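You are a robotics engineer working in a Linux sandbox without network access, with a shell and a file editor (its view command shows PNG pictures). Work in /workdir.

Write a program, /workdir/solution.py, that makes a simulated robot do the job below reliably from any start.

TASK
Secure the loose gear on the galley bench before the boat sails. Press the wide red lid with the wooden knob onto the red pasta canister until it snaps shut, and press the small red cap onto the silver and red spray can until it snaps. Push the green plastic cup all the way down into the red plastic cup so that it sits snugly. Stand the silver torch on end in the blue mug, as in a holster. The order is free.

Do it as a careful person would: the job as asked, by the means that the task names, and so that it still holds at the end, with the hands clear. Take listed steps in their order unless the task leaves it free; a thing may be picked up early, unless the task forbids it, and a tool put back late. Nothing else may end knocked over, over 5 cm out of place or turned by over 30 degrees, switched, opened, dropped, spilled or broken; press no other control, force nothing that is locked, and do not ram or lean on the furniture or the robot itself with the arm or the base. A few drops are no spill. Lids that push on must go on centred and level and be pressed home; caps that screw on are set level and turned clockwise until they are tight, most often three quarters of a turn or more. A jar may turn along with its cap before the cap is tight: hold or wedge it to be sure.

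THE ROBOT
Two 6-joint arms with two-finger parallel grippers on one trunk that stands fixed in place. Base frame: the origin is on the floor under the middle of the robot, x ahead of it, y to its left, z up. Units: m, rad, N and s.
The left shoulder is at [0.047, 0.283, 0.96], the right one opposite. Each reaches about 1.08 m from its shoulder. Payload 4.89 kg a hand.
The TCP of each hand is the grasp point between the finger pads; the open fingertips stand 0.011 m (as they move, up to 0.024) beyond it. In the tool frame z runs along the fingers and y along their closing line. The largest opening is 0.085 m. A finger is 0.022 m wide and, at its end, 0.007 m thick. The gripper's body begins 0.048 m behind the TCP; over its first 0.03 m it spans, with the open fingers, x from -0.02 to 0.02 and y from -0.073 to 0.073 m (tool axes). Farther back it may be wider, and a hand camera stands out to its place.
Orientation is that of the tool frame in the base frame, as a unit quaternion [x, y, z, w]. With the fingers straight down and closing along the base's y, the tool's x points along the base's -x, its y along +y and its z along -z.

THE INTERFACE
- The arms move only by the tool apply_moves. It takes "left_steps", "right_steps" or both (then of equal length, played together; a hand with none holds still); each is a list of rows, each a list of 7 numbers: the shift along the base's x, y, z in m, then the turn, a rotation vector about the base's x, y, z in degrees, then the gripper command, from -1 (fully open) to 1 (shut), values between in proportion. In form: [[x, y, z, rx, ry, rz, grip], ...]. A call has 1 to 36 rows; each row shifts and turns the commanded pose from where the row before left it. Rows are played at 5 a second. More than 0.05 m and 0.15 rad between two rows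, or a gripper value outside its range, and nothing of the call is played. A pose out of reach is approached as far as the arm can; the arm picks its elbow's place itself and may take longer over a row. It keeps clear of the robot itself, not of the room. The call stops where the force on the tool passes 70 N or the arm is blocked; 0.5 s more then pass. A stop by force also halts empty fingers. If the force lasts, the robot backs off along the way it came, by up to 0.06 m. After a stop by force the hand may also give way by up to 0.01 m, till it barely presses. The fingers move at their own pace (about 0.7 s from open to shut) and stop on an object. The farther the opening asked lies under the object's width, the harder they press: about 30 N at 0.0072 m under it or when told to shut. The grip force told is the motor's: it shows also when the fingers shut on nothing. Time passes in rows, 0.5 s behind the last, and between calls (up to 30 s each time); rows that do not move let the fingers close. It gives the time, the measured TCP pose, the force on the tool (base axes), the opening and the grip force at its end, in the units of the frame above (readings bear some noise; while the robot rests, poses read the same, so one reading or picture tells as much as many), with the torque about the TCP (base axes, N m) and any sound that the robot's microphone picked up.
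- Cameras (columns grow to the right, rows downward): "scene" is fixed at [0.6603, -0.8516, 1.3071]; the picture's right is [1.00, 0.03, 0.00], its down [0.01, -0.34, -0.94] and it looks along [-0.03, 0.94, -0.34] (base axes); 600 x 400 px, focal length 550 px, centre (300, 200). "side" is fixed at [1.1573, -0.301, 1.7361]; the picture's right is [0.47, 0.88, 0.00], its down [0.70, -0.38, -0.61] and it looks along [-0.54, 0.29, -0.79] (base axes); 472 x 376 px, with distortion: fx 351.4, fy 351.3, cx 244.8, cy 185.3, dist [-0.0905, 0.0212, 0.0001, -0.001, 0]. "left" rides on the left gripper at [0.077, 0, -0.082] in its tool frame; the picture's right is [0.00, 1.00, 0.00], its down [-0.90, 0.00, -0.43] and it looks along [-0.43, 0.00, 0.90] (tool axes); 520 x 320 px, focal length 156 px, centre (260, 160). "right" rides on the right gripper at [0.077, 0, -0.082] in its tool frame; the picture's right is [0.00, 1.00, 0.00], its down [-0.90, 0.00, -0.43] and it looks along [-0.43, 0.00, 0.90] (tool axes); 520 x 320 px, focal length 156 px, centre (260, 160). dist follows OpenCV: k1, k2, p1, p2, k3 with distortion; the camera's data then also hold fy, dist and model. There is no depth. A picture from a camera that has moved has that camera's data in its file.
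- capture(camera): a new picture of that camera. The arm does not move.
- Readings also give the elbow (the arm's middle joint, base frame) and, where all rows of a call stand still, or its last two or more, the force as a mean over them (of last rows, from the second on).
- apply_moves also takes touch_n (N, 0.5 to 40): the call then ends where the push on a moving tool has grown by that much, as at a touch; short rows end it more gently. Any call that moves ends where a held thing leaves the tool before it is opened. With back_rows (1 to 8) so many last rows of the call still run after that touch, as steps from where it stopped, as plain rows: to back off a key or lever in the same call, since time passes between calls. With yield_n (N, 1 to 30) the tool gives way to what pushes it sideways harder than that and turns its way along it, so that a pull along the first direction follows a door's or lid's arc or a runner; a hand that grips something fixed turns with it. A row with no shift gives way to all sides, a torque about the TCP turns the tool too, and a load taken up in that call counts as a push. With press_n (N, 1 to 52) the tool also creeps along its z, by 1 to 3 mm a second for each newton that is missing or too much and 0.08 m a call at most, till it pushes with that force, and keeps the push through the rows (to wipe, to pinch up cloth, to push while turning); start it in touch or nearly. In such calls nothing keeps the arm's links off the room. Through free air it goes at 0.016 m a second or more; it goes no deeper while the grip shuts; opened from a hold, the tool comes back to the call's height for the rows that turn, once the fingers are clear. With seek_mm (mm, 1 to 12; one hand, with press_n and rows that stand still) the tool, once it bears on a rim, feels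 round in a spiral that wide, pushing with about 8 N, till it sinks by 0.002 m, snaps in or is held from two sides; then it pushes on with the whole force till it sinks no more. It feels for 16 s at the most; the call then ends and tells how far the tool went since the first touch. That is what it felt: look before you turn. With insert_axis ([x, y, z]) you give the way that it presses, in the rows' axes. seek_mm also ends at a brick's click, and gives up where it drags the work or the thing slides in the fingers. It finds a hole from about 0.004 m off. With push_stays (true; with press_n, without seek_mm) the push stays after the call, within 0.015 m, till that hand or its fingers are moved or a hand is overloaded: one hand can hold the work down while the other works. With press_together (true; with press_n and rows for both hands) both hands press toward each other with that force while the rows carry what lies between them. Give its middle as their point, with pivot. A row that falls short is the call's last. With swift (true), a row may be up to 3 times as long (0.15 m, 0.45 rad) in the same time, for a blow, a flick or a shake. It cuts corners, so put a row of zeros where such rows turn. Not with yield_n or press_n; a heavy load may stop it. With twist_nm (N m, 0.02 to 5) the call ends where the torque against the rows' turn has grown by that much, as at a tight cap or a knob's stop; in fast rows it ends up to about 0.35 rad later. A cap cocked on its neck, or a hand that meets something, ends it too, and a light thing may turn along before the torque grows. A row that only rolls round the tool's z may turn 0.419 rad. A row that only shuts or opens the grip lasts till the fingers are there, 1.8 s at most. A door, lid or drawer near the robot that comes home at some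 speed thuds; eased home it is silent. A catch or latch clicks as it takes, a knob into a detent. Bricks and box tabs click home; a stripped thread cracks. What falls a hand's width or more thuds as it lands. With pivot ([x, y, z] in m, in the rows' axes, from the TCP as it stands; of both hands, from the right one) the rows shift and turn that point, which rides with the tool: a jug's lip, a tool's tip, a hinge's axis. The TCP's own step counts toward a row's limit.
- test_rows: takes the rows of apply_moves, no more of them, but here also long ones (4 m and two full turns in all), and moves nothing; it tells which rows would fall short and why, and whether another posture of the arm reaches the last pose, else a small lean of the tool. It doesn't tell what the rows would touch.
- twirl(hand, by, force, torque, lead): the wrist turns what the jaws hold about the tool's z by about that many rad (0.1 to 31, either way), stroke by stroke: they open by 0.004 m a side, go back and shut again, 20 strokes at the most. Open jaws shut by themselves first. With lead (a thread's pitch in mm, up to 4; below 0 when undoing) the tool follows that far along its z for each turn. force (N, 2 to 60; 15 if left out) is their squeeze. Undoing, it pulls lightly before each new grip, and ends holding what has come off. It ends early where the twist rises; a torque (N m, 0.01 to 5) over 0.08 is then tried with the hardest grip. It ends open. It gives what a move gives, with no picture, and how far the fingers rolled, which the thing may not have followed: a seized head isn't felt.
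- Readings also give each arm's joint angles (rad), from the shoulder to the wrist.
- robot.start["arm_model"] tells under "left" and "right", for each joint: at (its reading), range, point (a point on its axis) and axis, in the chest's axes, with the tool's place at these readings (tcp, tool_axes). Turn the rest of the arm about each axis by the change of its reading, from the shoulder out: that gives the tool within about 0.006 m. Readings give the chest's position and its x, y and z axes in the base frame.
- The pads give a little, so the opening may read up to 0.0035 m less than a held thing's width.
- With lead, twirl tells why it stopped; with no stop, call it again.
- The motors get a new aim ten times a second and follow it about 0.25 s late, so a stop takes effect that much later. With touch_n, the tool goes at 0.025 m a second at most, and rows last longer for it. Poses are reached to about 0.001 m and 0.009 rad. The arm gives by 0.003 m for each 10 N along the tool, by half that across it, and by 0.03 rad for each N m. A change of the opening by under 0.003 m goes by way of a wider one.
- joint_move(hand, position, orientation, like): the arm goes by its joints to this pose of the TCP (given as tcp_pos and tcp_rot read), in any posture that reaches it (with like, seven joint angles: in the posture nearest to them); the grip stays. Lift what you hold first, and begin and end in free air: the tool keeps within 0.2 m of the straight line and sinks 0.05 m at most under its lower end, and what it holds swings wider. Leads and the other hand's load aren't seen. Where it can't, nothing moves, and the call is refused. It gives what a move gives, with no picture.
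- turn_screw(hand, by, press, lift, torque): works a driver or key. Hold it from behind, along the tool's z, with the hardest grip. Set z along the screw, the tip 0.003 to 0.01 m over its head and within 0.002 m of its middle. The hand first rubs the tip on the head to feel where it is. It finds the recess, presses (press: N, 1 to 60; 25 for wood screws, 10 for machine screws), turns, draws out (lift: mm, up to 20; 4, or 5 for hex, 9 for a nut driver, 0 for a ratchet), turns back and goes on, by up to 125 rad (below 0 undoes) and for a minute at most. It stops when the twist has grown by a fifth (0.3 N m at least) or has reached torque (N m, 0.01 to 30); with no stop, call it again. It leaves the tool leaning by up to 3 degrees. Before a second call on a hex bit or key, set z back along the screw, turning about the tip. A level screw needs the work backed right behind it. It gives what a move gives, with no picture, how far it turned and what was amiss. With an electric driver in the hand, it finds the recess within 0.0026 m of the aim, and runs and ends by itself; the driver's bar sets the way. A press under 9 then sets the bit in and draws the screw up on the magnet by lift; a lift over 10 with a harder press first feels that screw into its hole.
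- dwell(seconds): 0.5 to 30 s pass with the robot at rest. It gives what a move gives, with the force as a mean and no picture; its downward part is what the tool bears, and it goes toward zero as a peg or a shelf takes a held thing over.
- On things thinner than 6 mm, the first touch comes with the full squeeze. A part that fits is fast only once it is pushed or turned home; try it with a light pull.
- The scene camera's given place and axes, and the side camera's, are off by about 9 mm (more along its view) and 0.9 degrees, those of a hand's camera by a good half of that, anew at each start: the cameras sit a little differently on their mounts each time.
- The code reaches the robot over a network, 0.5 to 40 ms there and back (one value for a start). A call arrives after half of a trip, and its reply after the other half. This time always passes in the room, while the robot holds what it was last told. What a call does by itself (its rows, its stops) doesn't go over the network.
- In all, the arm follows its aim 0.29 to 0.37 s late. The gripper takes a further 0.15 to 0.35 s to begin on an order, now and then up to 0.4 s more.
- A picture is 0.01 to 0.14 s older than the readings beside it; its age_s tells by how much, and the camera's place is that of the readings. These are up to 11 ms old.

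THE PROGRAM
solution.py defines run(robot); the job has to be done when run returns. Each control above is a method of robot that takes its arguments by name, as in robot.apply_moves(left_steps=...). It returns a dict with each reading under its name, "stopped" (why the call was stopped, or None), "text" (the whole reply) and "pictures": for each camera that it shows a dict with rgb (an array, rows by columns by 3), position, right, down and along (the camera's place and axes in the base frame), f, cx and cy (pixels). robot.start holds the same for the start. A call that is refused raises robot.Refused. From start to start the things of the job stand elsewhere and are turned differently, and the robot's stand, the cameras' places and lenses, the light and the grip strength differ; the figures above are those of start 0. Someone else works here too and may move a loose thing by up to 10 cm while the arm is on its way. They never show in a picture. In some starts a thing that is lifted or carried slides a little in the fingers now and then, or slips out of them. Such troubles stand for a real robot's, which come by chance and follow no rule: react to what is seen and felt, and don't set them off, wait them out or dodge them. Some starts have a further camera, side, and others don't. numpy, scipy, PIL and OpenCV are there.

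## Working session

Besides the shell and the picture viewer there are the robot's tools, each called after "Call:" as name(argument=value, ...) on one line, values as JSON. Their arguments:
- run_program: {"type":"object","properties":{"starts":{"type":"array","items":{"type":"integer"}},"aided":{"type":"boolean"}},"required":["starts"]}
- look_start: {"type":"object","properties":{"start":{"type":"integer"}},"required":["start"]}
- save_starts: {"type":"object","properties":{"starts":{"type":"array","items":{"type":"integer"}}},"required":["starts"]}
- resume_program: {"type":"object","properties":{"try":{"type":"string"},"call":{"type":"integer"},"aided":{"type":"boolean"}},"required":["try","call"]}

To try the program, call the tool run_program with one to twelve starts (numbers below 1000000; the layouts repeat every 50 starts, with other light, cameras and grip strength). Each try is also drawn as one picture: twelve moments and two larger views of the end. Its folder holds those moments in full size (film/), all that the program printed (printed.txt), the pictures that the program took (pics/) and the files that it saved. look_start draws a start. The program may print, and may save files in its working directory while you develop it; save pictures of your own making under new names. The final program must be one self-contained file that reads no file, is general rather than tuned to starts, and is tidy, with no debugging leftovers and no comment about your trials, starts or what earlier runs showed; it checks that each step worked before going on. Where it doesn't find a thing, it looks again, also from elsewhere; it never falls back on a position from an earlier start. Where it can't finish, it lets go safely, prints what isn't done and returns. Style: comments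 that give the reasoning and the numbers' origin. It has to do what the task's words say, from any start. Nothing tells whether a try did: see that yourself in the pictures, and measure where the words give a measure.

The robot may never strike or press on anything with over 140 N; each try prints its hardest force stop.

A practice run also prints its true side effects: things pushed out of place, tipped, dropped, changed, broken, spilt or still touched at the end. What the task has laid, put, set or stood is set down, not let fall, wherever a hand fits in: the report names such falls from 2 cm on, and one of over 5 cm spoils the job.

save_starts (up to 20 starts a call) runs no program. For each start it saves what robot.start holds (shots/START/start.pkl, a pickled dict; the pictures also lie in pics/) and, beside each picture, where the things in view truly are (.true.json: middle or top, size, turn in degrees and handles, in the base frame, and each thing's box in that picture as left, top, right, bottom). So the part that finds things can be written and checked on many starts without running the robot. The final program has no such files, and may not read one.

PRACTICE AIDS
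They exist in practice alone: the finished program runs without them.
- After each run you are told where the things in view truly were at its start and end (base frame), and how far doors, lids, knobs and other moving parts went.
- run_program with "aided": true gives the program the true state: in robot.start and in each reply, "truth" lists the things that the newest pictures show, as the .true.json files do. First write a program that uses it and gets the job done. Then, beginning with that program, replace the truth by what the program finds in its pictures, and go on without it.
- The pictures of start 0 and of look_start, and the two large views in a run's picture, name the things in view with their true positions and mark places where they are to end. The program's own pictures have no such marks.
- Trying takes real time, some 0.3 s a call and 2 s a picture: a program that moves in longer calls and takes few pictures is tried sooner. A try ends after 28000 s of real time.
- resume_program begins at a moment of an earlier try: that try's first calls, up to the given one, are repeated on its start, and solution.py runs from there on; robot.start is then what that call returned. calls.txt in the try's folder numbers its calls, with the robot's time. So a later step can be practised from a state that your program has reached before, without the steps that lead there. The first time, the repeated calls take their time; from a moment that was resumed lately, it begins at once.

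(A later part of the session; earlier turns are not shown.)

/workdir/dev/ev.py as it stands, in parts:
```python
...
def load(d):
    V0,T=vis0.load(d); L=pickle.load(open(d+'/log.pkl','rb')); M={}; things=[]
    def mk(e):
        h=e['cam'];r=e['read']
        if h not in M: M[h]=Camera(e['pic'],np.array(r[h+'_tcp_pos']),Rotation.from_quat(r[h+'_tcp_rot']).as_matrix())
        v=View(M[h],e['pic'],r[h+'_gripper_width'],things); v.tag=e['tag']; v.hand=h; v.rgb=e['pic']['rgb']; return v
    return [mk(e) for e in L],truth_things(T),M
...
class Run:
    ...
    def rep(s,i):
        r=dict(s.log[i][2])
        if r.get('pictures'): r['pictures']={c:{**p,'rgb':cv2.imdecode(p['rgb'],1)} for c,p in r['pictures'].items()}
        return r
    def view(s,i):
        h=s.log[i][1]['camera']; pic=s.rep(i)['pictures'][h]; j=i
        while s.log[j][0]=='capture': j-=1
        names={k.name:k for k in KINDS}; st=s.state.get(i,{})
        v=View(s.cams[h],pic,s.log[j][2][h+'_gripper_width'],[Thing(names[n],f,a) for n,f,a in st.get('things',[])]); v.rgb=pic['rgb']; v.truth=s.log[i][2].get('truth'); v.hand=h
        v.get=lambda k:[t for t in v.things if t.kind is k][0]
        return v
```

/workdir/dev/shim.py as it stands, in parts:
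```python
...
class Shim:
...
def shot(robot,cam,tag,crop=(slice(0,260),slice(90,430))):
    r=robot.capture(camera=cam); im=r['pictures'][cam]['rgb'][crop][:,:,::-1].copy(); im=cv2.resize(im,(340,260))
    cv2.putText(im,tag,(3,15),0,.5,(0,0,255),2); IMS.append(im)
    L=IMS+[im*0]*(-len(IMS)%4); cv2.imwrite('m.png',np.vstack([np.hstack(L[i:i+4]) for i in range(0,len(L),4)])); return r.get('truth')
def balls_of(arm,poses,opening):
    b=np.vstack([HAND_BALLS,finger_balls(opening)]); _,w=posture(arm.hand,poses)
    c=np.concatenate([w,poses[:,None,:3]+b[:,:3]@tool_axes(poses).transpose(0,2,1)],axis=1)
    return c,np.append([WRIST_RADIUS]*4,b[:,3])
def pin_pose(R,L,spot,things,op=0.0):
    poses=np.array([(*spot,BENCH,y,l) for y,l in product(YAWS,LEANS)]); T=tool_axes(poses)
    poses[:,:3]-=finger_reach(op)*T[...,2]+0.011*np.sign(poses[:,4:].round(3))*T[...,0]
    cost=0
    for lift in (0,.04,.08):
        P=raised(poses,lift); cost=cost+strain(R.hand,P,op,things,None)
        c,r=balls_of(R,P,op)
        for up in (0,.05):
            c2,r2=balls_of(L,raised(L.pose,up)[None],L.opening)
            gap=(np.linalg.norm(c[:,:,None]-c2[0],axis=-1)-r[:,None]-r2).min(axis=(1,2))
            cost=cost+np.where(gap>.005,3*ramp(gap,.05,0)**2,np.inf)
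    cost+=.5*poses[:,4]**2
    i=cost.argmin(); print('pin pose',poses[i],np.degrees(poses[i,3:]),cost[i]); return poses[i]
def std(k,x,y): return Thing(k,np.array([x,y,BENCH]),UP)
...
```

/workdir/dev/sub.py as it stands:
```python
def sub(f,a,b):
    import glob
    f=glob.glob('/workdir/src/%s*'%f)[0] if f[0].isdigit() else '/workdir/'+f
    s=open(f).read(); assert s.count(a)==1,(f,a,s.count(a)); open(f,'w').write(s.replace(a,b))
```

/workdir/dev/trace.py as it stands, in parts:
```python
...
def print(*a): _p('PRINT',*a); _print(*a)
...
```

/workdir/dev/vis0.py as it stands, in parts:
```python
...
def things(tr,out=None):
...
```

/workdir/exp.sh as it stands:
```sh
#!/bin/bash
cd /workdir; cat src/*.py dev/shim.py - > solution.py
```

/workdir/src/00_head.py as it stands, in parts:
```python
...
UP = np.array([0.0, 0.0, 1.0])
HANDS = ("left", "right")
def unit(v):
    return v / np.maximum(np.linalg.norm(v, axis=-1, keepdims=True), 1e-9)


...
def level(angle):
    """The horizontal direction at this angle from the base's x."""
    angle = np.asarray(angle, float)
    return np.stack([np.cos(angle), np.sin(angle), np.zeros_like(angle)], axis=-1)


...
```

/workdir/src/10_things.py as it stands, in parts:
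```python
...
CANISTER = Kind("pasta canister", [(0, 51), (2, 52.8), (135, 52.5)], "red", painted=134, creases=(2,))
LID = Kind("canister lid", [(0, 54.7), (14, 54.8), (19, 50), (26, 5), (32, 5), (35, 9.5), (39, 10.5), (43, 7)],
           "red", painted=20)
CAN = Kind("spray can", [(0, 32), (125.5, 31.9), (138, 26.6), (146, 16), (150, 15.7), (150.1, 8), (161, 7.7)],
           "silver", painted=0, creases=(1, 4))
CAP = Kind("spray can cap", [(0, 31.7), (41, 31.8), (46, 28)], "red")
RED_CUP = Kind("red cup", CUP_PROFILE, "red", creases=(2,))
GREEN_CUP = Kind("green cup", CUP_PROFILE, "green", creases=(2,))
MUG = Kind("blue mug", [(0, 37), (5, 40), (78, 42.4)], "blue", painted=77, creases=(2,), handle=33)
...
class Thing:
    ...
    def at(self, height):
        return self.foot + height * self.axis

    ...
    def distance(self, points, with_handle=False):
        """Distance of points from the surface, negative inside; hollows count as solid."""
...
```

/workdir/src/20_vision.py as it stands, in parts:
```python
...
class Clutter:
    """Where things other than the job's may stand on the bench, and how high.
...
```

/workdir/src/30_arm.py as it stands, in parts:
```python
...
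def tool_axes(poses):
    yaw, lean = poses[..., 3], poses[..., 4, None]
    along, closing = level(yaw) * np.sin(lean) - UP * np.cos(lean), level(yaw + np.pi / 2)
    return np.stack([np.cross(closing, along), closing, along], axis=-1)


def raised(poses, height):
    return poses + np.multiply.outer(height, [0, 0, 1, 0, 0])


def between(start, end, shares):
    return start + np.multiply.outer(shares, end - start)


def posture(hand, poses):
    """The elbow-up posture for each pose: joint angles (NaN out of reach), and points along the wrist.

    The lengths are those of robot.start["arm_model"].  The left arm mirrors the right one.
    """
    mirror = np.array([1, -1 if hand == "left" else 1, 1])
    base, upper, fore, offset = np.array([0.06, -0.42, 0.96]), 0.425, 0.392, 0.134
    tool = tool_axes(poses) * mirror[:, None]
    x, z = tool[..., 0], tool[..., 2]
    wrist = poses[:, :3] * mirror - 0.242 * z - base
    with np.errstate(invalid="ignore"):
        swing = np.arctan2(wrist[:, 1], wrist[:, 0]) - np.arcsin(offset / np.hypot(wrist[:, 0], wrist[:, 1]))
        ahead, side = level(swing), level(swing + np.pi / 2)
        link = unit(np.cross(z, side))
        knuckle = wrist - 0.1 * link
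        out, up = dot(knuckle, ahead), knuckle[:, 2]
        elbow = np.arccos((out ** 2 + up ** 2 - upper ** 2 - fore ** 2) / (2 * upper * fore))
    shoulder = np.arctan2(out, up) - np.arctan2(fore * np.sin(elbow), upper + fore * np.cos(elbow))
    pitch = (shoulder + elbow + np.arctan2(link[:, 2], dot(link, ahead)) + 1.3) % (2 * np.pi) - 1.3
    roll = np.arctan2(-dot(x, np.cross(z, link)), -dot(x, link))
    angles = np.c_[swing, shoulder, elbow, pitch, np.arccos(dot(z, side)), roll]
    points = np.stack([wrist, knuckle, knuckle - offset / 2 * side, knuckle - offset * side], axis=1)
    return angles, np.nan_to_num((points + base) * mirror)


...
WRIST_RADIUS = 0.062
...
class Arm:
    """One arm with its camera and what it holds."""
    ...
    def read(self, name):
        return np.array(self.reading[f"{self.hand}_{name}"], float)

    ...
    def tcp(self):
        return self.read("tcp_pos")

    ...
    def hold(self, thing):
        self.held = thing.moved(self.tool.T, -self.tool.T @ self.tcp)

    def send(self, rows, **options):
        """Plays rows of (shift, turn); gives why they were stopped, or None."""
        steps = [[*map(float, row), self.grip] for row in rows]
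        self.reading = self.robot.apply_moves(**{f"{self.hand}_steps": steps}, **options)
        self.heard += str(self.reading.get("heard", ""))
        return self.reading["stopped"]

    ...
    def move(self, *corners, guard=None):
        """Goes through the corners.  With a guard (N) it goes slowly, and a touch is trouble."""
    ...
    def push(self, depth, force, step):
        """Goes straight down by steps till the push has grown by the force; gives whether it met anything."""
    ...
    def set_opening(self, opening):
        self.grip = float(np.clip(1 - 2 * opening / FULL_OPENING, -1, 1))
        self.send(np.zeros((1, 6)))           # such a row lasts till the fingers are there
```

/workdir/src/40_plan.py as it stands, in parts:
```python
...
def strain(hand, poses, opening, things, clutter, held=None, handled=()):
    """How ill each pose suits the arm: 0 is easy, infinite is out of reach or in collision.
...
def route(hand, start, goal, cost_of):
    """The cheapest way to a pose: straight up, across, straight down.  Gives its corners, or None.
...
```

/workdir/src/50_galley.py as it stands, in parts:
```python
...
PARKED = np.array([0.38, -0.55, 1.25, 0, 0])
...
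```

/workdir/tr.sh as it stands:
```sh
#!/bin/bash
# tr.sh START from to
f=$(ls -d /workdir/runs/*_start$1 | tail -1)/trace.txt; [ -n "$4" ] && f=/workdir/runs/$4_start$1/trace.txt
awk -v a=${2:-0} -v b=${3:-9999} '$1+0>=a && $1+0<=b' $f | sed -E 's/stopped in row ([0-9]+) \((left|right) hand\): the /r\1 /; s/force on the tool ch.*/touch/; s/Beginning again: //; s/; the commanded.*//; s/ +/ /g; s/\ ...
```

```bash
cd /workdir && cat >> dev/shim.py <<'E'
def scene(green,red,canister,can,mug):
    return [std(GREEN_CUP,*green),std(RED_CUP,*red),std(CANISTER,*canister),Thing(LID,np.array([*canister,.9815]),UP),std(CAN,*can),Thing(CAP,np.array([*can,.99]),UP),std(MUG,*mug)]
S124=scene((.866,.2),(.72,-.046),(.733,-.22),(.541,.155),(.55,-.206))
S144=scene((.916,.229),(.761,-.053),(.79,-.22),(.563,.201),(.562,-.186))
S107=scene((.907,.169),(.701,-.112),(.813,-.264),(.552,.18),(.525,-.232))
def best_pin(R,L,things,d,ways):
    best=None
    for w in ways:
        spot=(things[0].foot+d*level(np.radians(w)))[:2]
        p,c=pin_pose(R,L,spot,things)
        if best is None or c<best[1]: best=p,c,w
    print('best',best); return best[0]
def do_pin(R,p,things,force=15):
    R.set_opening(0); back=-tool_axes(p)[:,2]; q=raised(p,.09)
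    corners=route('right',R.pose,q,lambda P:strain('right',P,0.0,things,None)); print(np.array(corners))
    R.move(*corners); R.move(raised(p,0.025),guard=4)
    print('pin',R.push(0.04,3,0.002),R.tcp-p[:3])
    R.send([[0,0,-force*.0006/4,0,0,0]]*4+[[0]*6]*4); print(R.read('wrist_force'),R.tcp-p[:3])
E
python3 - <<'E'
s=open('/workdir/dev/shim.py').read()
s=s.replace("i=cost.argmin(); print('pin pose',poses[i],np.degrees(poses[i,3:]),cost[i]); return poses[i]","i=cost.argmin(); return poses[i],cost[i]")
open('/workdir/dev/shim.py','w').write(s)
E
cat > /tmp/p1.py <<'E'
exec(open('/workdir/dev/ev.py').read()); exec(open('/workdir/dev/shim.py').read())
class A: pass
for S,pose in ((S124,[.866,.2,.952,np.radians(-10),np.radians(7.5)]),(S144,[.916,.229,.952,0,np.radians(15)]),(S107,[.907,.169,.952,np.radians(-10),np.radians(15)])):
    L=A(); L.hand='left'; L.pose=np.array(pose); L.opening=.073; R=A(); R.hand='right'
    for d in (.05,.065,.08,.1):
        for w in (180,210,240,270,300):
            p,c=pin_pose(R,L,(S[0].foot+d*level(np.radians(w)))[:2],S)
            if c<9: print(d,w,np.degrees(p[3:]),round(c,2))
    print()
E
python3 /tmp/p1.py
```

```text
0.08 210 [50.  37.5] 4.43
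0.08 270 [90.  37.5] 7.53
0.1 210 [50. 30.] 1.38
0.1 240 [30.  37.5] 2.84
0.1 270 [90.  37.5] 3.52

0.1 210 [60.  37.5] 3.63
0.1 240 [50. 30.] 3.83

0.08 210 [60.  37.5] 7.32
0.1 210 [50. 30.] 2.39
0.1 240 [50. 30.] 4.41
0.1 270 [70. 30.] 5.98
```

```bash
cd /workdir && ./exp.sh <<'E'
def run(robot):
    robot=Shim(robot); L,R=Arm(robot,'left'),Arm(robot,'right'); L.grip=1.0
    p=best_pin(R,L,S124,.1,[260,270])
    do_pin(R,p,S124,25)
    shot(robot,'left','pinned')
    L.send([[0.0,0.0,0.004,0,0,0]]*5)
    for i in range(22):
        L.send([[0.0,0.0,0.002,0,0,0]]*2+[[0]*6]*3); print(i,L.tcp[2],L.read('wrist_force'),L.read('ft_torque')[:2],L.opening,L.reading['right_wrist_force'],L.reading['stopped'] or '',L.heard)
        if i%4==3: shot(robot,'left','z %d'%(4*i+24))
    shot(robot,'left','up')
    shot(robot,'right','end')
E
```

```text
(no output)
```

Call:
resume_program(try="016_start124", call=85)

```text
start 124: the program crashed; ended at 197 s after 4 calls; force stops 0; side effects: beaker is still touched; picture: runs/021_start124/film.png
truly, at the start (base frame, m): canister middle [0.733, -0.22, 0.927], turned -108.0 degrees; penetrating oil can middle [0.541, 0.155, 0.941], turned -93.0 degrees; plastic cup middle [0.865, 0.201, 0.911], turned -39.0 degrees; spare beaker top [0.719, -0.046, 0.864], turned 158.0 degrees; torch middle [0.53, 0.007, 0.882], turned -89.0 degrees; mug blue top [0.551, -0.207, 0.864], turned -95.0 degrees; enamel mug middle [0.55, -0.222, 0.9], turned -95.0 degrees; lid middle [0.61, 0.33, 0.883], turned -90.0 degrees; lid middle [0.59, -0.41, 0.882], turned -90.0 degrees; plastic cup middle [0.719, -0.046, 0.91], turned 158.0 degrees
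truly, at the end (base frame, m): canister middle [0.733, -0.22, 0.927], turned -108.0 degrees; penetrating oil can middle [0.541, 0.155, 0.941], turned -93.0 degrees; plastic cup middle [0.865, 0.199, 0.911], turned -39.0 degrees; spare beaker top [0.719, -0.046, 0.864], turned 158.0 degrees; torch middle [0.53, 0.007, 0.882], turned -89.0 degrees; dish cloth middle [0.84, 0.181, 0.862]; side plate middle [1.087, 0.19, 0.87], turned -90.0 degrees; dish brush middle [0.735, 0.47, 0.88], turned -88.0 degrees; plastic cup middle [0.719, -0.046, 0.91], turned 158.0 degrees; dish rack middle [0.985, 0.465, 0.923], turned 0.0 degrees; cereal bowl middle [0.9, -0.11, 0.894], turned -90.0 degrees; lid middle [0.541, 0.155, 1.013], turned -110.0 degrees; top drawer unit drawer middle [0.689, 0.405, 0.743], slid to 0.0 (shut 0.0, open 0.475); teaspoon middle [0.995, -0.1, 0.867], turned -85.0 degrees; enamel mug middle [1.14, -0.085, 0.9], turned -170.0 degrees; second drawer unit drawer middle [0.689, 0.405, 0.608], slid to 0.0 (shut 0.0, open 0.475)
truly, parts that move: top drawer unit drawer slides from 0 (shut) to 475 (open) mm: 0 at the start, 0 to 0 on the way, 0 at the end; second drawer unit drawer slides from 0 (shut) to 475 (open) mm: 0 at the start, 0 to 0 on the way, 0 at the end
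best (array([0.85 , 0.096, 0.886, 1.745, 0.654]), np.float64(3.0543785095643488), 260)
None
Traceback (most recent call last):
  File "solution.py", line 1359, in run
    do_pin(R,p,S124,25)
    ~~~~~~^^^^^^^^^^^^^
  File "solution.py", line 1353, in do_pin
    R.move(*corners); R.move(raised(p,0.025),guard=4)
    ~~~~~~^^^^^^^^^^
TypeError: <run_path>.Arm.move() argument after * must be an iterable, not NoneType
```

```bash
cd /workdir && cat > /tmp/p2.py <<'E'
exec(open('/workdir/dev/ev.py').read()); exec(open('/workdir/dev/shim.py').read())
p=np.array([0.85 , 0.096, 0.886, 1.745, 0.654])
for h in (0,.04,.08,.09,.12,.16,.2,.3):
    print(h,strain('right',raised(p,h)[None],0.0,S124,None),posture('right',raised(p,h)[None])[0])
print(route('right',PARKED,raised(p,.09),lambda P:strain('right',P,0.0,S124,None)))
print(route('right',PARKED,raised(p,.05),lambda P:strain('right',P,0.0,S124,None)))
E
python3 /tmp/p2.py
```

```text
0 [0.753] [[ 0.277  1.203  0.478  1.758  0.921 -1.442]]
0.04 [0.378] [[ 0.277  1.188  0.404  1.671  0.921 -1.442]]
0.08 [0.843] [[ 0.277  1.198  0.283  1.559  0.921 -1.442]]
0.09 [inf] [[ 0.277  1.208  0.237  1.523  0.921 -1.442]]
0.12 [inf] [[ 0.277    nan    nan    nan  0.921 -1.442]]
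0.16 [inf] [[ 0.277    nan    nan    nan  0.921 -1.442]]
0.2 [inf] [[ 0.277    nan    nan    nan  0.921 -1.442]]
0.3 [inf] [[ 0.277    nan    nan    nan  0.921 -1.442]]
None
[array([ 0.38, -0.55,  1.25,  0.  ,  0.  ]), array([ 0.38, -0.55,  1.25,  0.  ,  0.  ]), array([ 0.615, -0.227,  1.25 ,  0.873,  0.327]), array([0.85 , 0.096, 0.936, 1.745, 0.654]), array([0.85 , 0.096, 0.936, 1.745, 0.654])]
```

```bash
cd /workdir && sed -i 's/q=raised(p,.09)/q=raised(p,.05)/' dev/shim.py && sed -i 's/q=raised(p,.09)/q=raised(p,.05)/' solution.py
```

```text
(no output)
```

Call:
resume_program(try="016_start124", call=85)

```text
start 124: the program ran to its end; ended at 248 s after 39 calls; force stops 0; side effects: bowl is still touched; beaker is still touched; dish cloth is still touched; picture: runs/022_start124/film.png
truly, at the start (base frame, m): canister middle [0.733, -0.22, 0.927], turned -108.0 degrees; penetrating oil can middle [0.541, 0.155, 0.941], turned -93.0 degrees; plastic cup middle [0.865, 0.201, 0.911], turned -39.0 degrees; spare beaker top [0.719, -0.046, 0.864], turned 158.0 degrees; torch middle [0.53, 0.007, 0.882], turned -89.0 degrees; mug blue top [0.551, -0.207, 0.864], turned -95.0 degrees; enamel mug middle [0.55, -0.222, 0.9], turned -95.0 degrees; lid middle [0.61, 0.33, 0.883], turned -90.0 degrees; lid middle [0.59, -0.41, 0.882], turned -90.0 degrees; plastic cup middle [0.719, -0.046, 0.91], turned 158.0 degrees
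truly, at the end (base frame, m): canister middle [0.733, -0.22, 0.927], turned -108.0 degrees; penetrating oil can middle [0.541, 0.155, 0.941], turned -93.0 degrees; plastic cup middle [0.865, 0.199, 1.018], turned -39.0 degrees; spare beaker top [0.719, -0.046, 0.864], turned 158.0 degrees; torch middle [0.53, 0.007, 0.882], turned -89.0 degrees; dish cloth middle [0.856, 0.191, 0.912]; plastic cup middle [0.719, -0.046, 0.91], turned 158.0 degrees; cereal bowl middle [0.901, -0.112, 0.899], turned -89.0 degrees; side plate middle [1.087, 0.19, 0.87], turned -90.0 degrees; teaspoon middle [0.995, -0.1, 0.867], turned -85.0 degrees; dish brush middle [0.735, 0.47, 0.88], turned -88.0 degrees; lid middle [0.541, 0.155, 1.013], turned -110.0 degrees; dish rack middle [0.985, 0.465, 0.923], turned 0.0 degrees; enamel mug middle [1.14, -0.085, 0.9], turned -170.0 degrees; lid middle [0.733, -0.22, 1.003], turned -68.0 degrees; funnel middle [1.015, -0.28, 0.922], turned -90.0 degrees
truly, parts that move: top drawer unit drawer slides from 0 (shut) to 475 (open) mm: 0 at the start, 0 to 0 on the way, 0 at the end; second drawer unit drawer slides from 0 (shut) to 475 (open) mm: 0 at the start, 0 to 0 on the way, 0 at the end
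best (array([0.85 , 0.096, 0.886, 1.745, 0.654]), np.float64(3.0543785095643488), 260)
[[ 0.38  -0.549  1.257  0.004  0.002]
 [ 0.38  -0.549  1.257  0.004  0.002]
 [ 0.615 -0.227  1.257  0.875  0.328]
 [ 0.85   0.096  0.936  1.745  0.654]
 [ 0.85   0.096  0.936  1.745  0.654]]
pin True [0.001 0.    0.019]
[-1.4  6.2 11.8] [-0.001  0.001  0.009]
0 0.9758 [ 0.  -0.2 -1.3] [ 0.02 -0.03] 0.0724 [-0.6, 5.7, 11.1]  
1 0.9796 [ 0.2  0.2 -0.2] [ 0.01 -0.01] 0.0724 [-1.8, 5.5, 12.2]  
2 0.984 [ 0.  -0.9 -0.7] [0.   0.01] 0.0724 [-1.0, 5.3, 10.6]  
3 0.9882 [ 0.4 -0.2 -0.4] [ 0.   -0.01] 0.0724 [-0.9, 5.4, 11.7]  
4 0.9923 [-0.3 -0.4 -0.3] [-0.03  0.01] 0.0724 [-1.1, 6.0, 9.6]  
5 0.9963 [-0.7 -0.2 -0.1] [ 0.   -0.03] 0.0724 [-0.9, 5.8, 9.9]  
6 1.0007 [-0.2 -0.5 -0.5] [0.01 0.03] 0.0724 [-1.4, 5.2, 10.0]  
7 1.0041 [ 0.4  0.5 -1.1] [-0.01 -0.03] 0.0724 [-0.8, 5.4, 10.5]  
8 1.0083 [ 0.1 -0.8 -0.7] [0.01 0.02] 0.0724 [-1.0, 6.7, 9.3]  
9 1.0119 [ 1.  -0.3  0. ] [0.   0.01] 0.0724 [0.0, 5.1, 8.9]  
10 1.0159 [ 0.3 -0.2 -0.3] [0.02 0.  ] 0.0724 [-1.3, 6.2, 9.9]  
11 1.0188 [-0.6 -0.1  0.2] [-0.04 -0.04] 0.0724 [-0.9, 5.8, 10.5]  
12 1.0232 [0.  0.  0.1] [0.   0.01] 0.0724 [-0.7, 5.3, 9.8]  
13 1.0275 [ 0.3 -0.2 -1. ] [0.01 0.03] 0.0724 [-1.2, 5.1, 9.5]  
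14 1.0319 [-0.1 -1.4 -0.1] [ 0.01 -0.01] 0.0724 [-1.4, 4.9, 9.1]  
15 1.036 [-0.1  0.  -1.1] [-0.04  0.01] 0.0724 [-1.3, 6.1, 8.5]  
16 1.039 [ 0.2 -0.7 -0.4] [-0.02  0.01] 0.0724 [-0.7, 4.3, 8.9]  
17 1.0434 [ 0.3 -0.5 -0.4] [0.02 0.01] 0.0724 [-1.1, 5.3, 8.2]  
18 1.0479 [-0.2  1.5  0. ] [-0.03  0.03] 0.0724 [-0.4, 5.3, 8.2]  
19 1.051 [-0.9 -0.5 -0.4] [ 0.01 -0.02] 0.0724 [-0.7, 5.1, 8.0]  
20 1.0555 [-0.3 -0.3  0.2] [0.02 0.02] 0.0724 [-1.0, 3.5, 7.8]  
21 1.0595 [ 0.7 -0.7 -0.9] [-0.03 -0.01] 0.0724 [-0.7, 4.5, 8.2]
```

View /workdir/runs/014_start107/film.png

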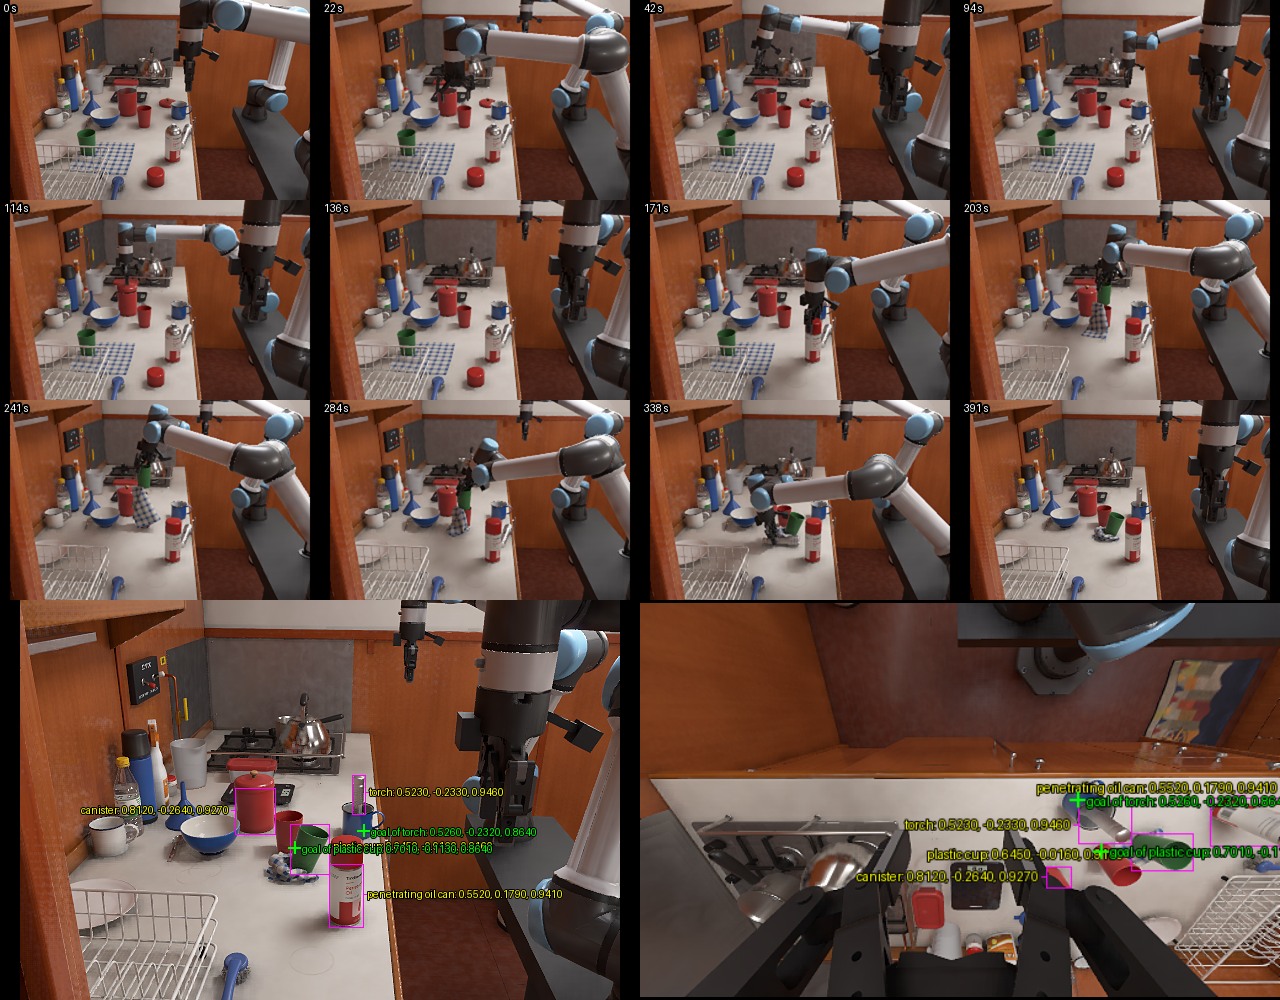

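```bash
cd /workdir && ./tr.sh 107 100 400 014 | grep -vE "confirm|load" | head -50; ./tr.sh 144 96 400 016 | grep -vE "confirm|load|best_of" | head -50
```

```text
101 224.6 move left 4 z 1.0471 F [0.9, -0.1, 0.7] w 0.0733 r6 touch
101 224.6 PRINT the green cup met the red cup too early.
110 238.0 move left 4 z 1.0472 F [-0.4, -0.2, 1.5] w 0.0733 r6 touch
110 238.0 PRINT the green cup met the red cup too early.
119 251.7 move left 4 z 1.0459 F [0.3, 0.3, -0.2] w 0.0733 r7 touch
119 251.7 PRINT the green cup met the red cup too early.
129 267.1 move left 4 z 1.0454 F [-0.6, -0.7, -0.3] w 0.0733 r6 touch
129 267.1 PRINT the green cup met the red cup too early.
139 282.5 move left 4 z 1.0465 F [0.1, 0.2, 1.5] w 0.0733 r6 touch
139 282.5 PRINT the green cup met the red cup too early.
142 286.8 SETDOWN [660 -10 910] [0 0 1]
147 296.8 move left 2.5 z 0.9583 F [-0.3, -1.2, 1.6] w 0.0733 r14 touch
147 296.8 letgo [660.8 -15.7 958.3] [-79.9 30.1] foot-goal [1.8 0.2 8.4] f 23.4
152 304.0 PRINT Not done: push the green cup into the red cup.
152 304.0 TAKE torch left [506.4 41.5 888.2] [73.9 -15 ]
163 325.9 SETDOWN [700 70 879] [1 0 -0.1]
168 338.4 move left 2.5 z 0.8883 F [0.0, -0.1, -1.6] w 0.0297 r19 touch
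168 338.4 letgo [725.4 70.5 888.3] [0.2 -15.1] foot-goal [-0.9 0.1 0.2] f 23.2
170 341.5 TAKE torch left [727.5 70 888.6] [0 -22.5]
188 373.8 move left 2.5 z 0.9753 F [0.3, -1.0, 1.2] w 0.0294 r4 touch
188 373.8 letgo [514.1 -225 975.3] [-40 72.6] foot-goal [-0.1 -0.6 2.9] f 24.0
194 384.1 best_of torch at [525 -234 944] err [1.6 -0.5 -2.3] tilt 0.6/93 [0 -0 1] 0.46
194 384.1 covering 1.00
194 384.1 inspect True [-0.2 1.4 -3.3]
195 391.5 cpu 55
 96 217.7 PRESS
103 228.3 move left 3 z 1.0296 F [-0.2, 0.0, 0.8] w 0.0659 r8 touch
104 232.9 move left 17 z 1.0164 F [0.6, -1.5, 10.2] w 0.0675 None 
109 240.1 covering 0.80
109 240.1 inspect False [-2.7 -7.4 -0.9]
112 244.8 TAKE green cup right [757.6 -64.3 995.5] [69.3 0 ]
125 274.4 PRINT the red cup is not where it was.
140 303.4 PRINT the red cup is not to be seen.
151 334.7 SETDOWN [660 -290 910] [0 0 1]
156 349.0 move right 2.5 z 0.9869 F [-0.3, 0.2, 3.4] w 0.071 r3 touch
156 349.0 letgo [658.7 -289.4 986.9] [-10.3 -3.2] foot-goal [4.3 0.1 44.3] f 31.2
158 351.8 PRINT the red cup is out of this grasp's reach.
161 356.1 TAKE green cup right [660 -290 952] [350 22.5]
164 360.7 PRINT the green cup is not where it was.
170 368.8 PRINT Not done: push the green cup into the red cup.
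198 452.1 TAKE torch left [657.3 -27.7 888.6] [-85.9 -30 ]
216 501.6 move left 2.5 z 0.9770 F [1.3, -0.2, 1.3] w 0.0297 r5 touch
216 501.6 letgo [552.4 -172.9 977 ] [-49.9 65.9] foot-goal [0.7 -0.3 2.2] f 35.5
222 514.0 covering 1.00
222 514.0 inspect True [-4.8 0.4 -0.6]
223 521.2 cpu 72 rss 394
```

```bash
cd /workdir && cat > /tmp/mkclutter.py <<'E'
exec(open('/workdir/dev/ev.py').read())
out={}
for d in ['016_start124','016_start144','014_start107','016_start112']:
    R=Run(d); calls=sorted(R.state)
    views=[R.view(c) for c in calls[:10]]; things=R.view(calls[10]).things
    for v in views: v.things=things
    C=Clutter(views,things); out[d[-3:]]=C.heights
    print(d,[(t.kind.name,t.foot[:2]) for t in things])
pickle.dump(out,open('/workdir/dev/clutter.pkl','wb'))
cv2.imwrite('/workdir/v/c.png',np.hstack([np.clip(255-h[::-1,::-1]*900,0,255).astype(np.uint8) for h in out.values()]))
E
python3 /tmp/mkclutter.py
cat >> dev/shim.py <<'E'
def clutter_of(s):
    import pickle; C=Clutter.__new__(Clutter); C.heights=pickle.load(open('/workdir/dev/clutter.pkl','rb'))[str(s)]; return C
E
sed -i 's/cost=cost+strain(R.hand,P,op,things,None)/cost=cost+strain(R.hand,P,op,things,CL[0])/; s/lambda P:strain(.right.,P,0.0,things,None)/lambda P:strain("right",P,0.0,things,CL[0])/; s/^IMS=\[\]/IMS=[]; CL=[None]/; s/for lift in (0,.04,.08)/for lift in (0,.05)/' dev/shim.py
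cat > /tmp/p1.py <<'E'
exec(open('/workdir/dev/ev.py').read()); exec(open('/workdir/dev/shim.py').read())
class A: pass
for n,S,xy in ((124,S124,[.866,.2]),(144,S144,[.916,.229]),(107,S107,[.907,.169])):
    CL[0]=clutter_of(n); L=A(); L.hand='left';  L.opening=.073; R=A(); R.hand='right'; res=[]
    for yaw,lean in product(np.radians([-90,-60,-30,0,30,60,90]),np.radians([-30,-15,0,15,30])):
        L.pose=np.array([*xy,.952,yaw,lean]); c0=strain('left',L.pose[None],.085,S,CL[0],handled=[S[0]])[0]
        if c0>2: continue
        for d in (.07,.1):
            for w in (180,210,240,270):
                p,c=pin_pose(R,L,(S[0].foot+d*level(np.radians(w)))[:2],S)
                if c<9: res.append((round(c+c0,2),np.degrees(L.pose[3:]),d,w,np.degrees(p[3:])))
    for r in sorted(res,key=lambda r:r[0])[:8]: print(n,r)
    for r in sorted([r for r in res if r[2]<.08],key=lambda r:r[0])[:3]: print(n,r)
E
python3 /tmp/p1.py
```

```text
016_start124 [('green cup', array([0.8664, 0.2009])), ('pasta canister', array([ 0.7332, -0.2194])), ('canister lid', array([ 0.5896, -0.4096])), ('blue mug', array([ 0.5497, -0.2064])), ('red cup', array([ 0.7197, -0.0456])), ('spray can cap', array([0.6107, 0.3296])), ('spray can', array([0.5419, 0.1553])), ('torch', array([ 0.5342, -0.0745]))]
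016_start144 [('green cup', array([0.9168, 0.2295])), ('pasta canister', array([ 0.7895, -0.2202])), ('canister lid', array([ 0.6399, -0.3607])), ('blue mug', array([ 0.5622, -0.1863])), ('red cup', array([ 0.7614, -0.0529])), ('spray can cap', array([0.6597, 0.3802])), ('spray can', array([0.5629, 0.2013])), ('torch', array([0.6492, 0.0841]))]
014_start107 [('green cup', array([0.9075, 0.1697])), ('pasta canister', array([ 0.8128, -0.2643])), ('canister lid', array([ 0.5901, -0.4105])), ('blue mug', array([ 0.5255, -0.2321])), ('red cup', array([ 0.7014, -0.112 ])), ('spray can cap', array([0.6098, 0.3301])), ('spray can', array([0.5521, 0.1796])), ('torch', array([ 0.4764, -0.0629]))]
016_start112 [('green cup', array([0.9053, 0.2847])), ('pasta canister', array([ 0.9541, -0.2722])), ('canister lid', array([ 0.6898, -0.3597])), ('blue mug', array([ 0.656 , -0.1114])), ('red cup', array([ 0.8033, -0.1803])), ('spray can cap', array([0.7105, 0.3794])), ('spray can', array([0.7635, 0.2108])), ('torch', array([0.6123, 0.2444]))]
124 (np.float64(0.25), array([-90.,  15.]), 0.1, 240, array([80. , 22.5]))
124 (np.float64(0.31), array([-90.,  15.]), 0.1, 270, array([50. , 22.5]))
124 (np.float64(0.35), array([-90.,  15.]), 0.1, 210, array([50., 30.]))
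124 (np.float64(0.35), array([ 90., -15.]), 0.1, 210, array([50., 30.]))
124 (np.float64(0.43), array([ 90., -30.]), 0.1, 210, array([50., 30.]))
124 (np.float64(0.46), array([-60.,  15.]), 0.1, 240, array([100.,  30.]))
124 (np.float64(0.49), array([ 90., -30.]), 0.1, 240, array([100.,  30.]))
124 (np.float64(0.58), array([ 60., -15.]), 0.1, 180, array([50., 30.]))
124 (np.float64(1.65), array([-90.,  15.]), 0.07, 240, array([90., 30.]))
124 (np.float64(2.04), array([-90.,  15.]), 0.07, 270, array([80., 30.]))
124 (np.float64(2.04), array([-90.,  30.]), 0.07, 240, array([90., 30.]))
144 (np.float64(0.41), array([-90.,  15.]), 0.1, 210, array([60., 30.]))
144 (np.float64(0.41), array([ 90., -30.]), 0.1, 210, array([60., 30.]))
144 (np.float64(0.41), array([ 90., -15.]), 0.1, 210, array([60., 30.]))
144 (np.float64(0.53), array([-60.,  30.]), 0.1, 240, array([40., 30.]))
144 (np.float64(0.55), array([ 90., -30.]), 0.1, 240, array([40., 30.]))
144 (np.float64(0.56), array([-90.,  15.]), 0.1, 240, array([40., 30.]))
144 (np.float64(0.77), array([-90.,  30.]), 0.1, 210, array([60., 30.]))
144 (np.float64(0.86), array([-60.,  15.]), 0.1, 240, array([40., 30.]))
144 (np.float64(2.46), array([-90.,  15.]), 0.07, 240, array([50., 30.]))
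144 (np.float64(2.8), array([ 90., -30.]), 0.07, 240, array([50., 30.]))
144 (np.float64(2.91), array([-90.,  30.]), 0.07, 240, array([50., 30.]))
107 (np.float64(0.3), array([-90.,  15.]), 0.1, 240, array([50. , 22.5]))
107 (np.float64(0.37), array([ 90., -30.]), 0.1, 210, array([70., 30.]))
107 (np.float64(0.39), array([-90.,  15.]), 0.1, 210, array([70., 30.]))
107 (np.float64(0.39), array([ 90., -15.]), 0.1, 210, array([70., 30.]))
107 (np.float64(0.4), array([-60.,  30.]), 0.1, 240, array([50., 30.]))
107 (np.float64(0.44), array([ 90., -30.]), 0.1, 240, array([50. , 22.5]))
107 (np.float64(0.45), array([-60.,  15.]), 0.1, 240, array([50., 30.]))
107 (np.float64(0.63), array([-90.,  30.]), 0.1, 240, array([40. , 22.5]))
107 (np.float64(1.38), array([-90.,  15.]), 0.07, 240, array([60., 30.]))
107 (np.float64(1.74), array([ 90., -30.]), 0.07, 240, array([60., 30.]))
107 (np.float64(1.76), array([-90.,  30.]), 0.07, 240, array([60., 30.]))
```

View /workdir/v/c.png

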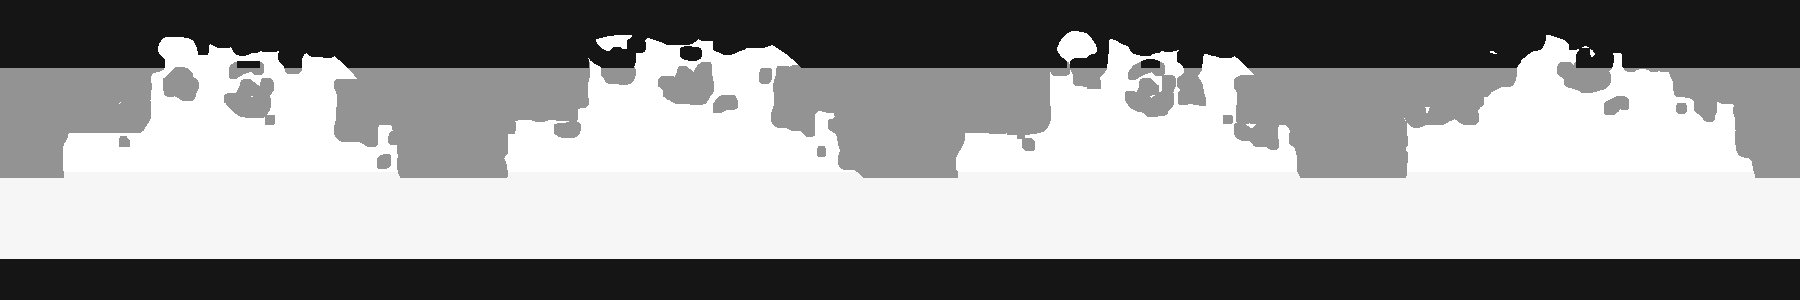

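```bash
cd /workdir && cat >> dev/shim.py <<'E'
def regrasp(L,cup,yaw,lean):
    L.set_opening(.085); L.move(raised(L.pose,.06)); g=np.array([*cup.at(.088),np.radians(yaw),np.radians(lean)])
    L.move(raised(g,.06)); L.move(g,guard=4); L.set_opening(0); L.hold(cup); print('grasp',L.opening,L.read('grasp_force'))
def pose_for(L,foot,tilt,yaw,lean0):
    p=np.array([0,0,0,np.radians(yaw),np.radians(lean0+tilt)]); p[:3]=foot-tool_axes(p)@L.held.foot; return p
E
./exp.sh <<'E'
def run(robot):
    robot=Shim(robot); L,R=Arm(robot,'left'),Arm(robot,'right'); L.grip=1.0; CL[0]=clutter_of(124); cup=S124[0]
    regrasp(L,cup,80,-15)
    p=best_pin(R,L,S124,.085,[260])
    do_pin(R,p,S124,25)
    shot(robot,'left','pinned')
    P=cup.foot+.085*level(np.radians(260)); ray=unit(level(np.radians(80))+UP)
    L.move(pose_for(L,cup.foot+.02*UP,0,80,-15),pose_for(L,P+.085*ray,-45,80,-15))
    for i in range(24):
        L.send([[*(ray*.0015),0,0,0]]*2+[[0]*6]*3); F=L.read('wrist_force'); print(i,'%.1f'%(F@ray),F,L.read('ft_torque')[:2],L.opening,L.reading['right_wrist_force'],L.reading['stopped'] or '',L.heard)
        if i%4==3: shot(robot,'left','s %d'%(3*i+3))
    shot(robot,'right','end')
E
```

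```text
(no output)
```

Call:
resume_program(try="016_start124", call=85)

```text
start 124: the program ran to its end; ended at 269 s after 46 calls; force stops 0; side effects: beaker is still touched; canister/cap is still touched; picture: runs/023_start124/film.png
truly, at the start (base frame, m): canister middle [0.733, -0.22, 0.927], turned -108.0 degrees; penetrating oil can middle [0.541, 0.155, 0.941], turned -93.0 degrees; plastic cup middle [0.865, 0.201, 0.911], turned -39.0 degrees; spare beaker top [0.719, -0.046, 0.864], turned 158.0 degrees; torch middle [0.53, 0.007, 0.882], turned -89.0 degrees; mug blue top [0.551, -0.207, 0.864], turned -95.0 degrees; enamel mug middle [0.55, -0.222, 0.9], turned -95.0 degrees; lid middle [0.61, 0.33, 0.883], turned -90.0 degrees; lid middle [0.59, -0.41, 0.882], turned -90.0 degrees; plastic cup middle [0.719, -0.046, 0.91], turned 158.0 degrees
truly, at the end (base frame, m): canister middle [0.727, -0.222, 0.928], turned -107.0 degrees; penetrating oil can middle [0.541, 0.155, 0.941], turned -93.0 degrees; plastic cup middle [0.877, 0.253, 1.005], turned -31.0 degrees; spare beaker top [0.719, -0.046, 0.864], turned 158.0 degrees; torch middle [0.53, 0.007, 0.882], turned -89.0 degrees; mug blue top [0.551, -0.207, 0.864], turned -95.0 degrees; dish cloth middle [0.861, 0.211, 0.911]; plastic cup middle [0.719, -0.046, 0.91], turned 158.0 degrees; cereal bowl middle [0.9, -0.11, 0.894], turned -90.0 degrees; side plate middle [1.087, 0.19, 0.87], turned -90.0 degrees; dish rack middle [0.985, 0.465, 0.923], turned 0.0 degrees; dish brush middle [0.735, 0.47, 0.88], turned -88.0 degrees; teaspoon middle [0.995, -0.1, 0.867], turned -85.0 degrees; lid middle [0.541, 0.155, 1.013], turned -110.0 degrees;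 enamel mug middle [1.14, -0.085, 0.9], turned -170.0 degrees; lid middle [0.727, -0.222, 1.003], turned -68.0 degrees
truly, parts that move: top drawer unit drawer slides from 0 (shut) to 475 (open) mm: 0 at the start, 0 to 0 on the way, 0 at the end; second drawer unit drawer slides from 0 (shut) to 475 (open) mm: 0 at the start, 0 to 0 on the way, 0 at the end
grasp 0.0733 32.6
best (array([0.852, 0.11 , 0.886, 1.745, 0.654]), np.float64(4.896462859400365), 260)
[[ 0.38  -0.549  1.257  0.004  0.002]
 [ 0.38  -0.549  1.257  0.004  0.002]
 [ 0.616 -0.22   1.257  0.875  0.328]
 [ 0.852  0.11   0.936  1.745  0.654]
 [ 0.852  0.11   0.936  1.745  0.654]]
pin True [0.002 0.    0.01 ]
[0.4 0.8 0.5] [0.004 0.    0.01 ]
0 -0.4 [-0.1  0.  -0.6] [0.03 0.01] 0.0733 [-0.7, -0.2, 0.4]  
1 -0.3 [ 0.1  0.2 -0.6] [0.03 0.01] 0.0733 [-0.2, -0.7, 0.0]  
2 -0.4 [ 0.2 -0.4 -0.2] [0.01 0.  ] 0.0733 [0.2, 0.6, 0.8]  
3 0.1 [ 0.6  0.8 -0.8] [0.02 0.  ] 0.0733 [0.4, -0.3, -0.4]  
4 -0.7 [ 0.5 -0.8 -0.3] [0.02 0.05] 0.0733 [0.8, -0.7, 0.9]  
5 -0.6 [ 0.4 -0.7 -0.2] [0.03 0.02] 0.0733 [-0.2, 0.2, 0.1]  
6 0.3 [0.  0.1 0.3] [0.01 0.02] 0.0733 [-0.2, -0.7, 0.2]  
7 -1.0 [ 0.5 -0.4 -1.1] [0.02 0.02] 0.0733 [-0.9, -0.7, -0.4]  
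8 0.0 [ 0.2  0.8 -0.8] [ 0.01 -0.02] 0.0733 [-0.2, 0.0, -0.5]  
9 0.0 [ 0.6  0.2 -0.3] [ 0.01 -0.01] 0.0733 [-0.6, 0.0, 0.4]  
10 -0.6 [-0.1  0.2 -1. ] [0.01 0.02] 0.0733 [-0.3, 0.1, 0.3]  
11 0.5 [-0.1  1.1 -0.4] [0.   0.01] 0.0733 [-0.7, 0.4, 0.0]  
12 -0.2 [ 0.1 -0.3  0. ] [ 0.03 -0.02] 0.0733 [-0.4, 0.5, -0.2]  
13 -1.1 [ 0.4 -0.8 -0.8] [ 0.01 -0.02] 0.0733 [-0.2, 1.0, 0.2]  
14 -0.1 [-0.3  0.3 -0.4] [ 0.06 -0.03] 0.0733 [-0.7, 0.4, 0.2]  
15 0.0 [ 0.4  0.6 -0.6] [0.03 0.01] 0.0733 [0.4, 1.0, 0.0]  
16 -0.4 [ 0.4  0.3 -0.9] [ 0.03 -0.02] 0.0733 [0.8, 0.1, 0.4]  
17 -0.6 [-0.6  0.4 -1.2] [ 0.03 -0.01] 0.0733 [0.0, 0.3, -0.3]  
18 -1.0 [ 0.4 -0.4 -1.1] [ 0.   -0.04] 0.0733 [-1.1, 0.4, -0.7]  
19 -0.8 [-0.2 -0.5 -0.6] [0.01 0.01] 0.0733 [-1.1, -0.9, 0.1]  
20 -1.0 [-0.9 -0.2 -1. ] [ 0.02 -0.02] 0.0733 [0.9, 0.5, 0.2]  
21 -0.4 [ 0.7 -0.5 -0.2] [-0.03  0.01] 0.0733 [0.6, -0.4, 0.7]  
22 -1.1 [ 0.  -0.2 -1.3] [ 0.04 -0.03] 0.0733 [-1.2, 0.3, 0.1] stopped in row 4 (right hand): the arm was blocked (forearm on something outside); the commanded pose is now the measured one 
23 0.1 [0.  0.2 0. ] [-0.01 -0.02] 0.0733 [0.0, 0.0, 0.1]
```

```bash
cd /workdir && python3 - <<'E'
exec(open('/workdir/dev/sub.py').read())
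sub('30','''    points = np.stack([wrist, knuckle, knuckle - offset / 2 * side, knuckle - offset * side], axis=1)
''','''    bend, end = upper * (np.sin(shoulder)[:, None] * ahead + np.cos(shoulder)[:, None] * UP), knuckle - offset * side
    points = np.stack([wrist, knuckle, (knuckle + end) / 2, *between(end, bend, [0, 0.16, 0.32, 0.5])], axis=1)
''')
sub('30','and points along the wrist.','and points of wrist and forearm.')
s=open('dev/shim.py').read().replace('[WRIST_RADIUS]*4','[WRIST_RADIUS]*w.shape[1]'); open('dev/shim.py','w').write(s)
E
cat > /tmp/p3.py <<'E'
exec(open('/workdir/dev/ev.py').read()); exec(open('/workdir/dev/shim.py').read())
p=np.array([[0.852,0.11,0.896,1.745,0.654]])
a,w=posture('right',p); print(w[0]); print(S124[3].distance(w[0]))
R=Run('016_start124')
for i in (10,40,85):
    r=R.rep(i)
    if 'right_elbow' in r: print(r['right_elbow'],r['left_elbow'])
    for h in HANDS:
        A=Arm.__new__(Arm); A.hand=h; A.reading=r
        if h+'_tcp_pos' in r:
            w=posture(h,A.pose[None])[1][0]; print(h,w[3]+2*(w[6]-w[3]))
class A: pass
for n,S,xy in ((124,S124,[.866,.2]),(144,S144,[.916,.229]),(107,S107,[.907,.169])):
    CL[0]=clutter_of(n); L=A(); L.hand='left';  L.opening=.073; R=A(); R.hand='right'; res=[]
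    for w in (200,220,240,260,280):
      for yaw,lean in ((w-180,-15),(w-360,15)):
        L.pose=np.array([*xy,.952,*np.radians([yaw,lean])]); c0=strain('left',L.pose[None],.085,S,CL[0],handled=[S[0]])[0]
        for d in (.07,.085,.1):
                p,c=pin_pose(R,L,(S[0].foot+d*level(np.radians(w)))[:2],S)
                if c<9: res.append((float(round(c+c0,2)),np.degrees(L.pose[3:]),d,w,np.degrees(p[3:])))
    for r in sorted(res,key=lambda r:r[0])[:6]: print(n,r)
E
python3 /tmp/p3.py
```

```text
[[ 0.878 -0.035  1.088]
 [ 0.782 -0.064  1.079]
 [ 0.801 -0.128  1.079]
 [ 0.821 -0.192  1.079]
 [ 0.761 -0.21   1.082]
 [ 0.701 -0.228  1.085]
 [ 0.633 -0.248  1.088]]
[0.236 0.166 0.121 0.101 0.062 0.066 0.116]
[-0.0431, -0.3054, 1.3533] [0.0951, 0.4079, 1.3819]
left [0.096 0.414 1.383]
right [-0.047 -0.312  1.357]
[0.2575, -0.3934, 1.3382] [-0.0414, 0.3095, 1.3595]
left [-0.046  0.315  1.358]
right [ 0.258 -0.401  1.335]
124 (0.22, array([-120.,   15.]), 0.1, 240, array([30. , 22.5]))
124 (0.37, array([-100.,   15.]), 0.1, 260, array([60. , 22.5]))
124 (0.5, array([-120.,   15.]), 0.085, 240, array([30., 30.]))
124 (0.65, array([-100.,   15.]), 0.085, 260, array([60. , 22.5]))
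124 (0.66, array([-140.,   15.]), 0.1, 220, array([40. , 22.5]))
124 (0.88, array([-140.,   15.]), 0.085, 220, array([40., 30.]))
144 (1.21, array([-100.,   15.]), 0.1, 260, array([30., 30.]))
144 (1.85, array([-100.,   15.]), 0.085, 260, array([40., 30.]))
144 (3.0, array([ 80., -15.]), 0.1, 260, array([30., 30.]))
144 (inf, array([ 20., -15.]), 0.07, 200, array([20. , 37.5]))
144 (inf, array([ 20., -15.]), 0.085, 200, array([20. , 37.5]))
144 (inf, array([ 20., -15.]), 0.1, 200, array([20., 30.]))
107 (0.71, array([-100.,   15.]), 0.1, 260, array([40. , 22.5]))
107 (0.96, array([-100.,   15.]), 0.085, 260, array([40., 30.]))
107 (2.04, array([-100.,   15.]), 0.07, 260, array([50., 30.]))
107 (2.88, array([-80.,  15.]), 0.1, 280, array([40., 30.]))
107 (2.97, array([-80.,  15.]), 0.085, 280, array([50., 30.]))
107 (3.1, array([ 80., -15.]), 0.1, 260, array([20., 30.]))
```

```bash
cd /workdir && ./exp.sh <<'E'
def run(robot):
    robot=Shim(robot); L,R=Arm(robot,'left'),Arm(robot,'right'); L.grip=1.0; CL[0]=clutter_of(124); cup=S124[0]
    regrasp(L,cup,75,-15)
    p=best_pin(R,L,S124,.09,[250])
    do_pin(R,p,S124,25)
    shot(robot,'left','pinned')
    P=cup.foot+.09*level(np.radians(250)); ray=unit(level(np.radians(75))+UP)
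    L.move(pose_for(L,cup.foot+.02*UP,0,75,-15),pose_for(L,P+.09*ray,-45,75,-15))
    for i in range(20):
        L.send([[*(ray*.0015),0,0,0]]*2+[[0]*6]*3); F=L.read('wrist_force'); print(i,'%.1f'%(F@ray),F,L.opening,L.reading['right_wrist_force'],L.reading['stopped'] or '',L.heard)
        if i%3==2: shot(robot,'left','s %d'%(3*i+3))
    shot(robot,'right','end')
E
```

```text
(no output)
```

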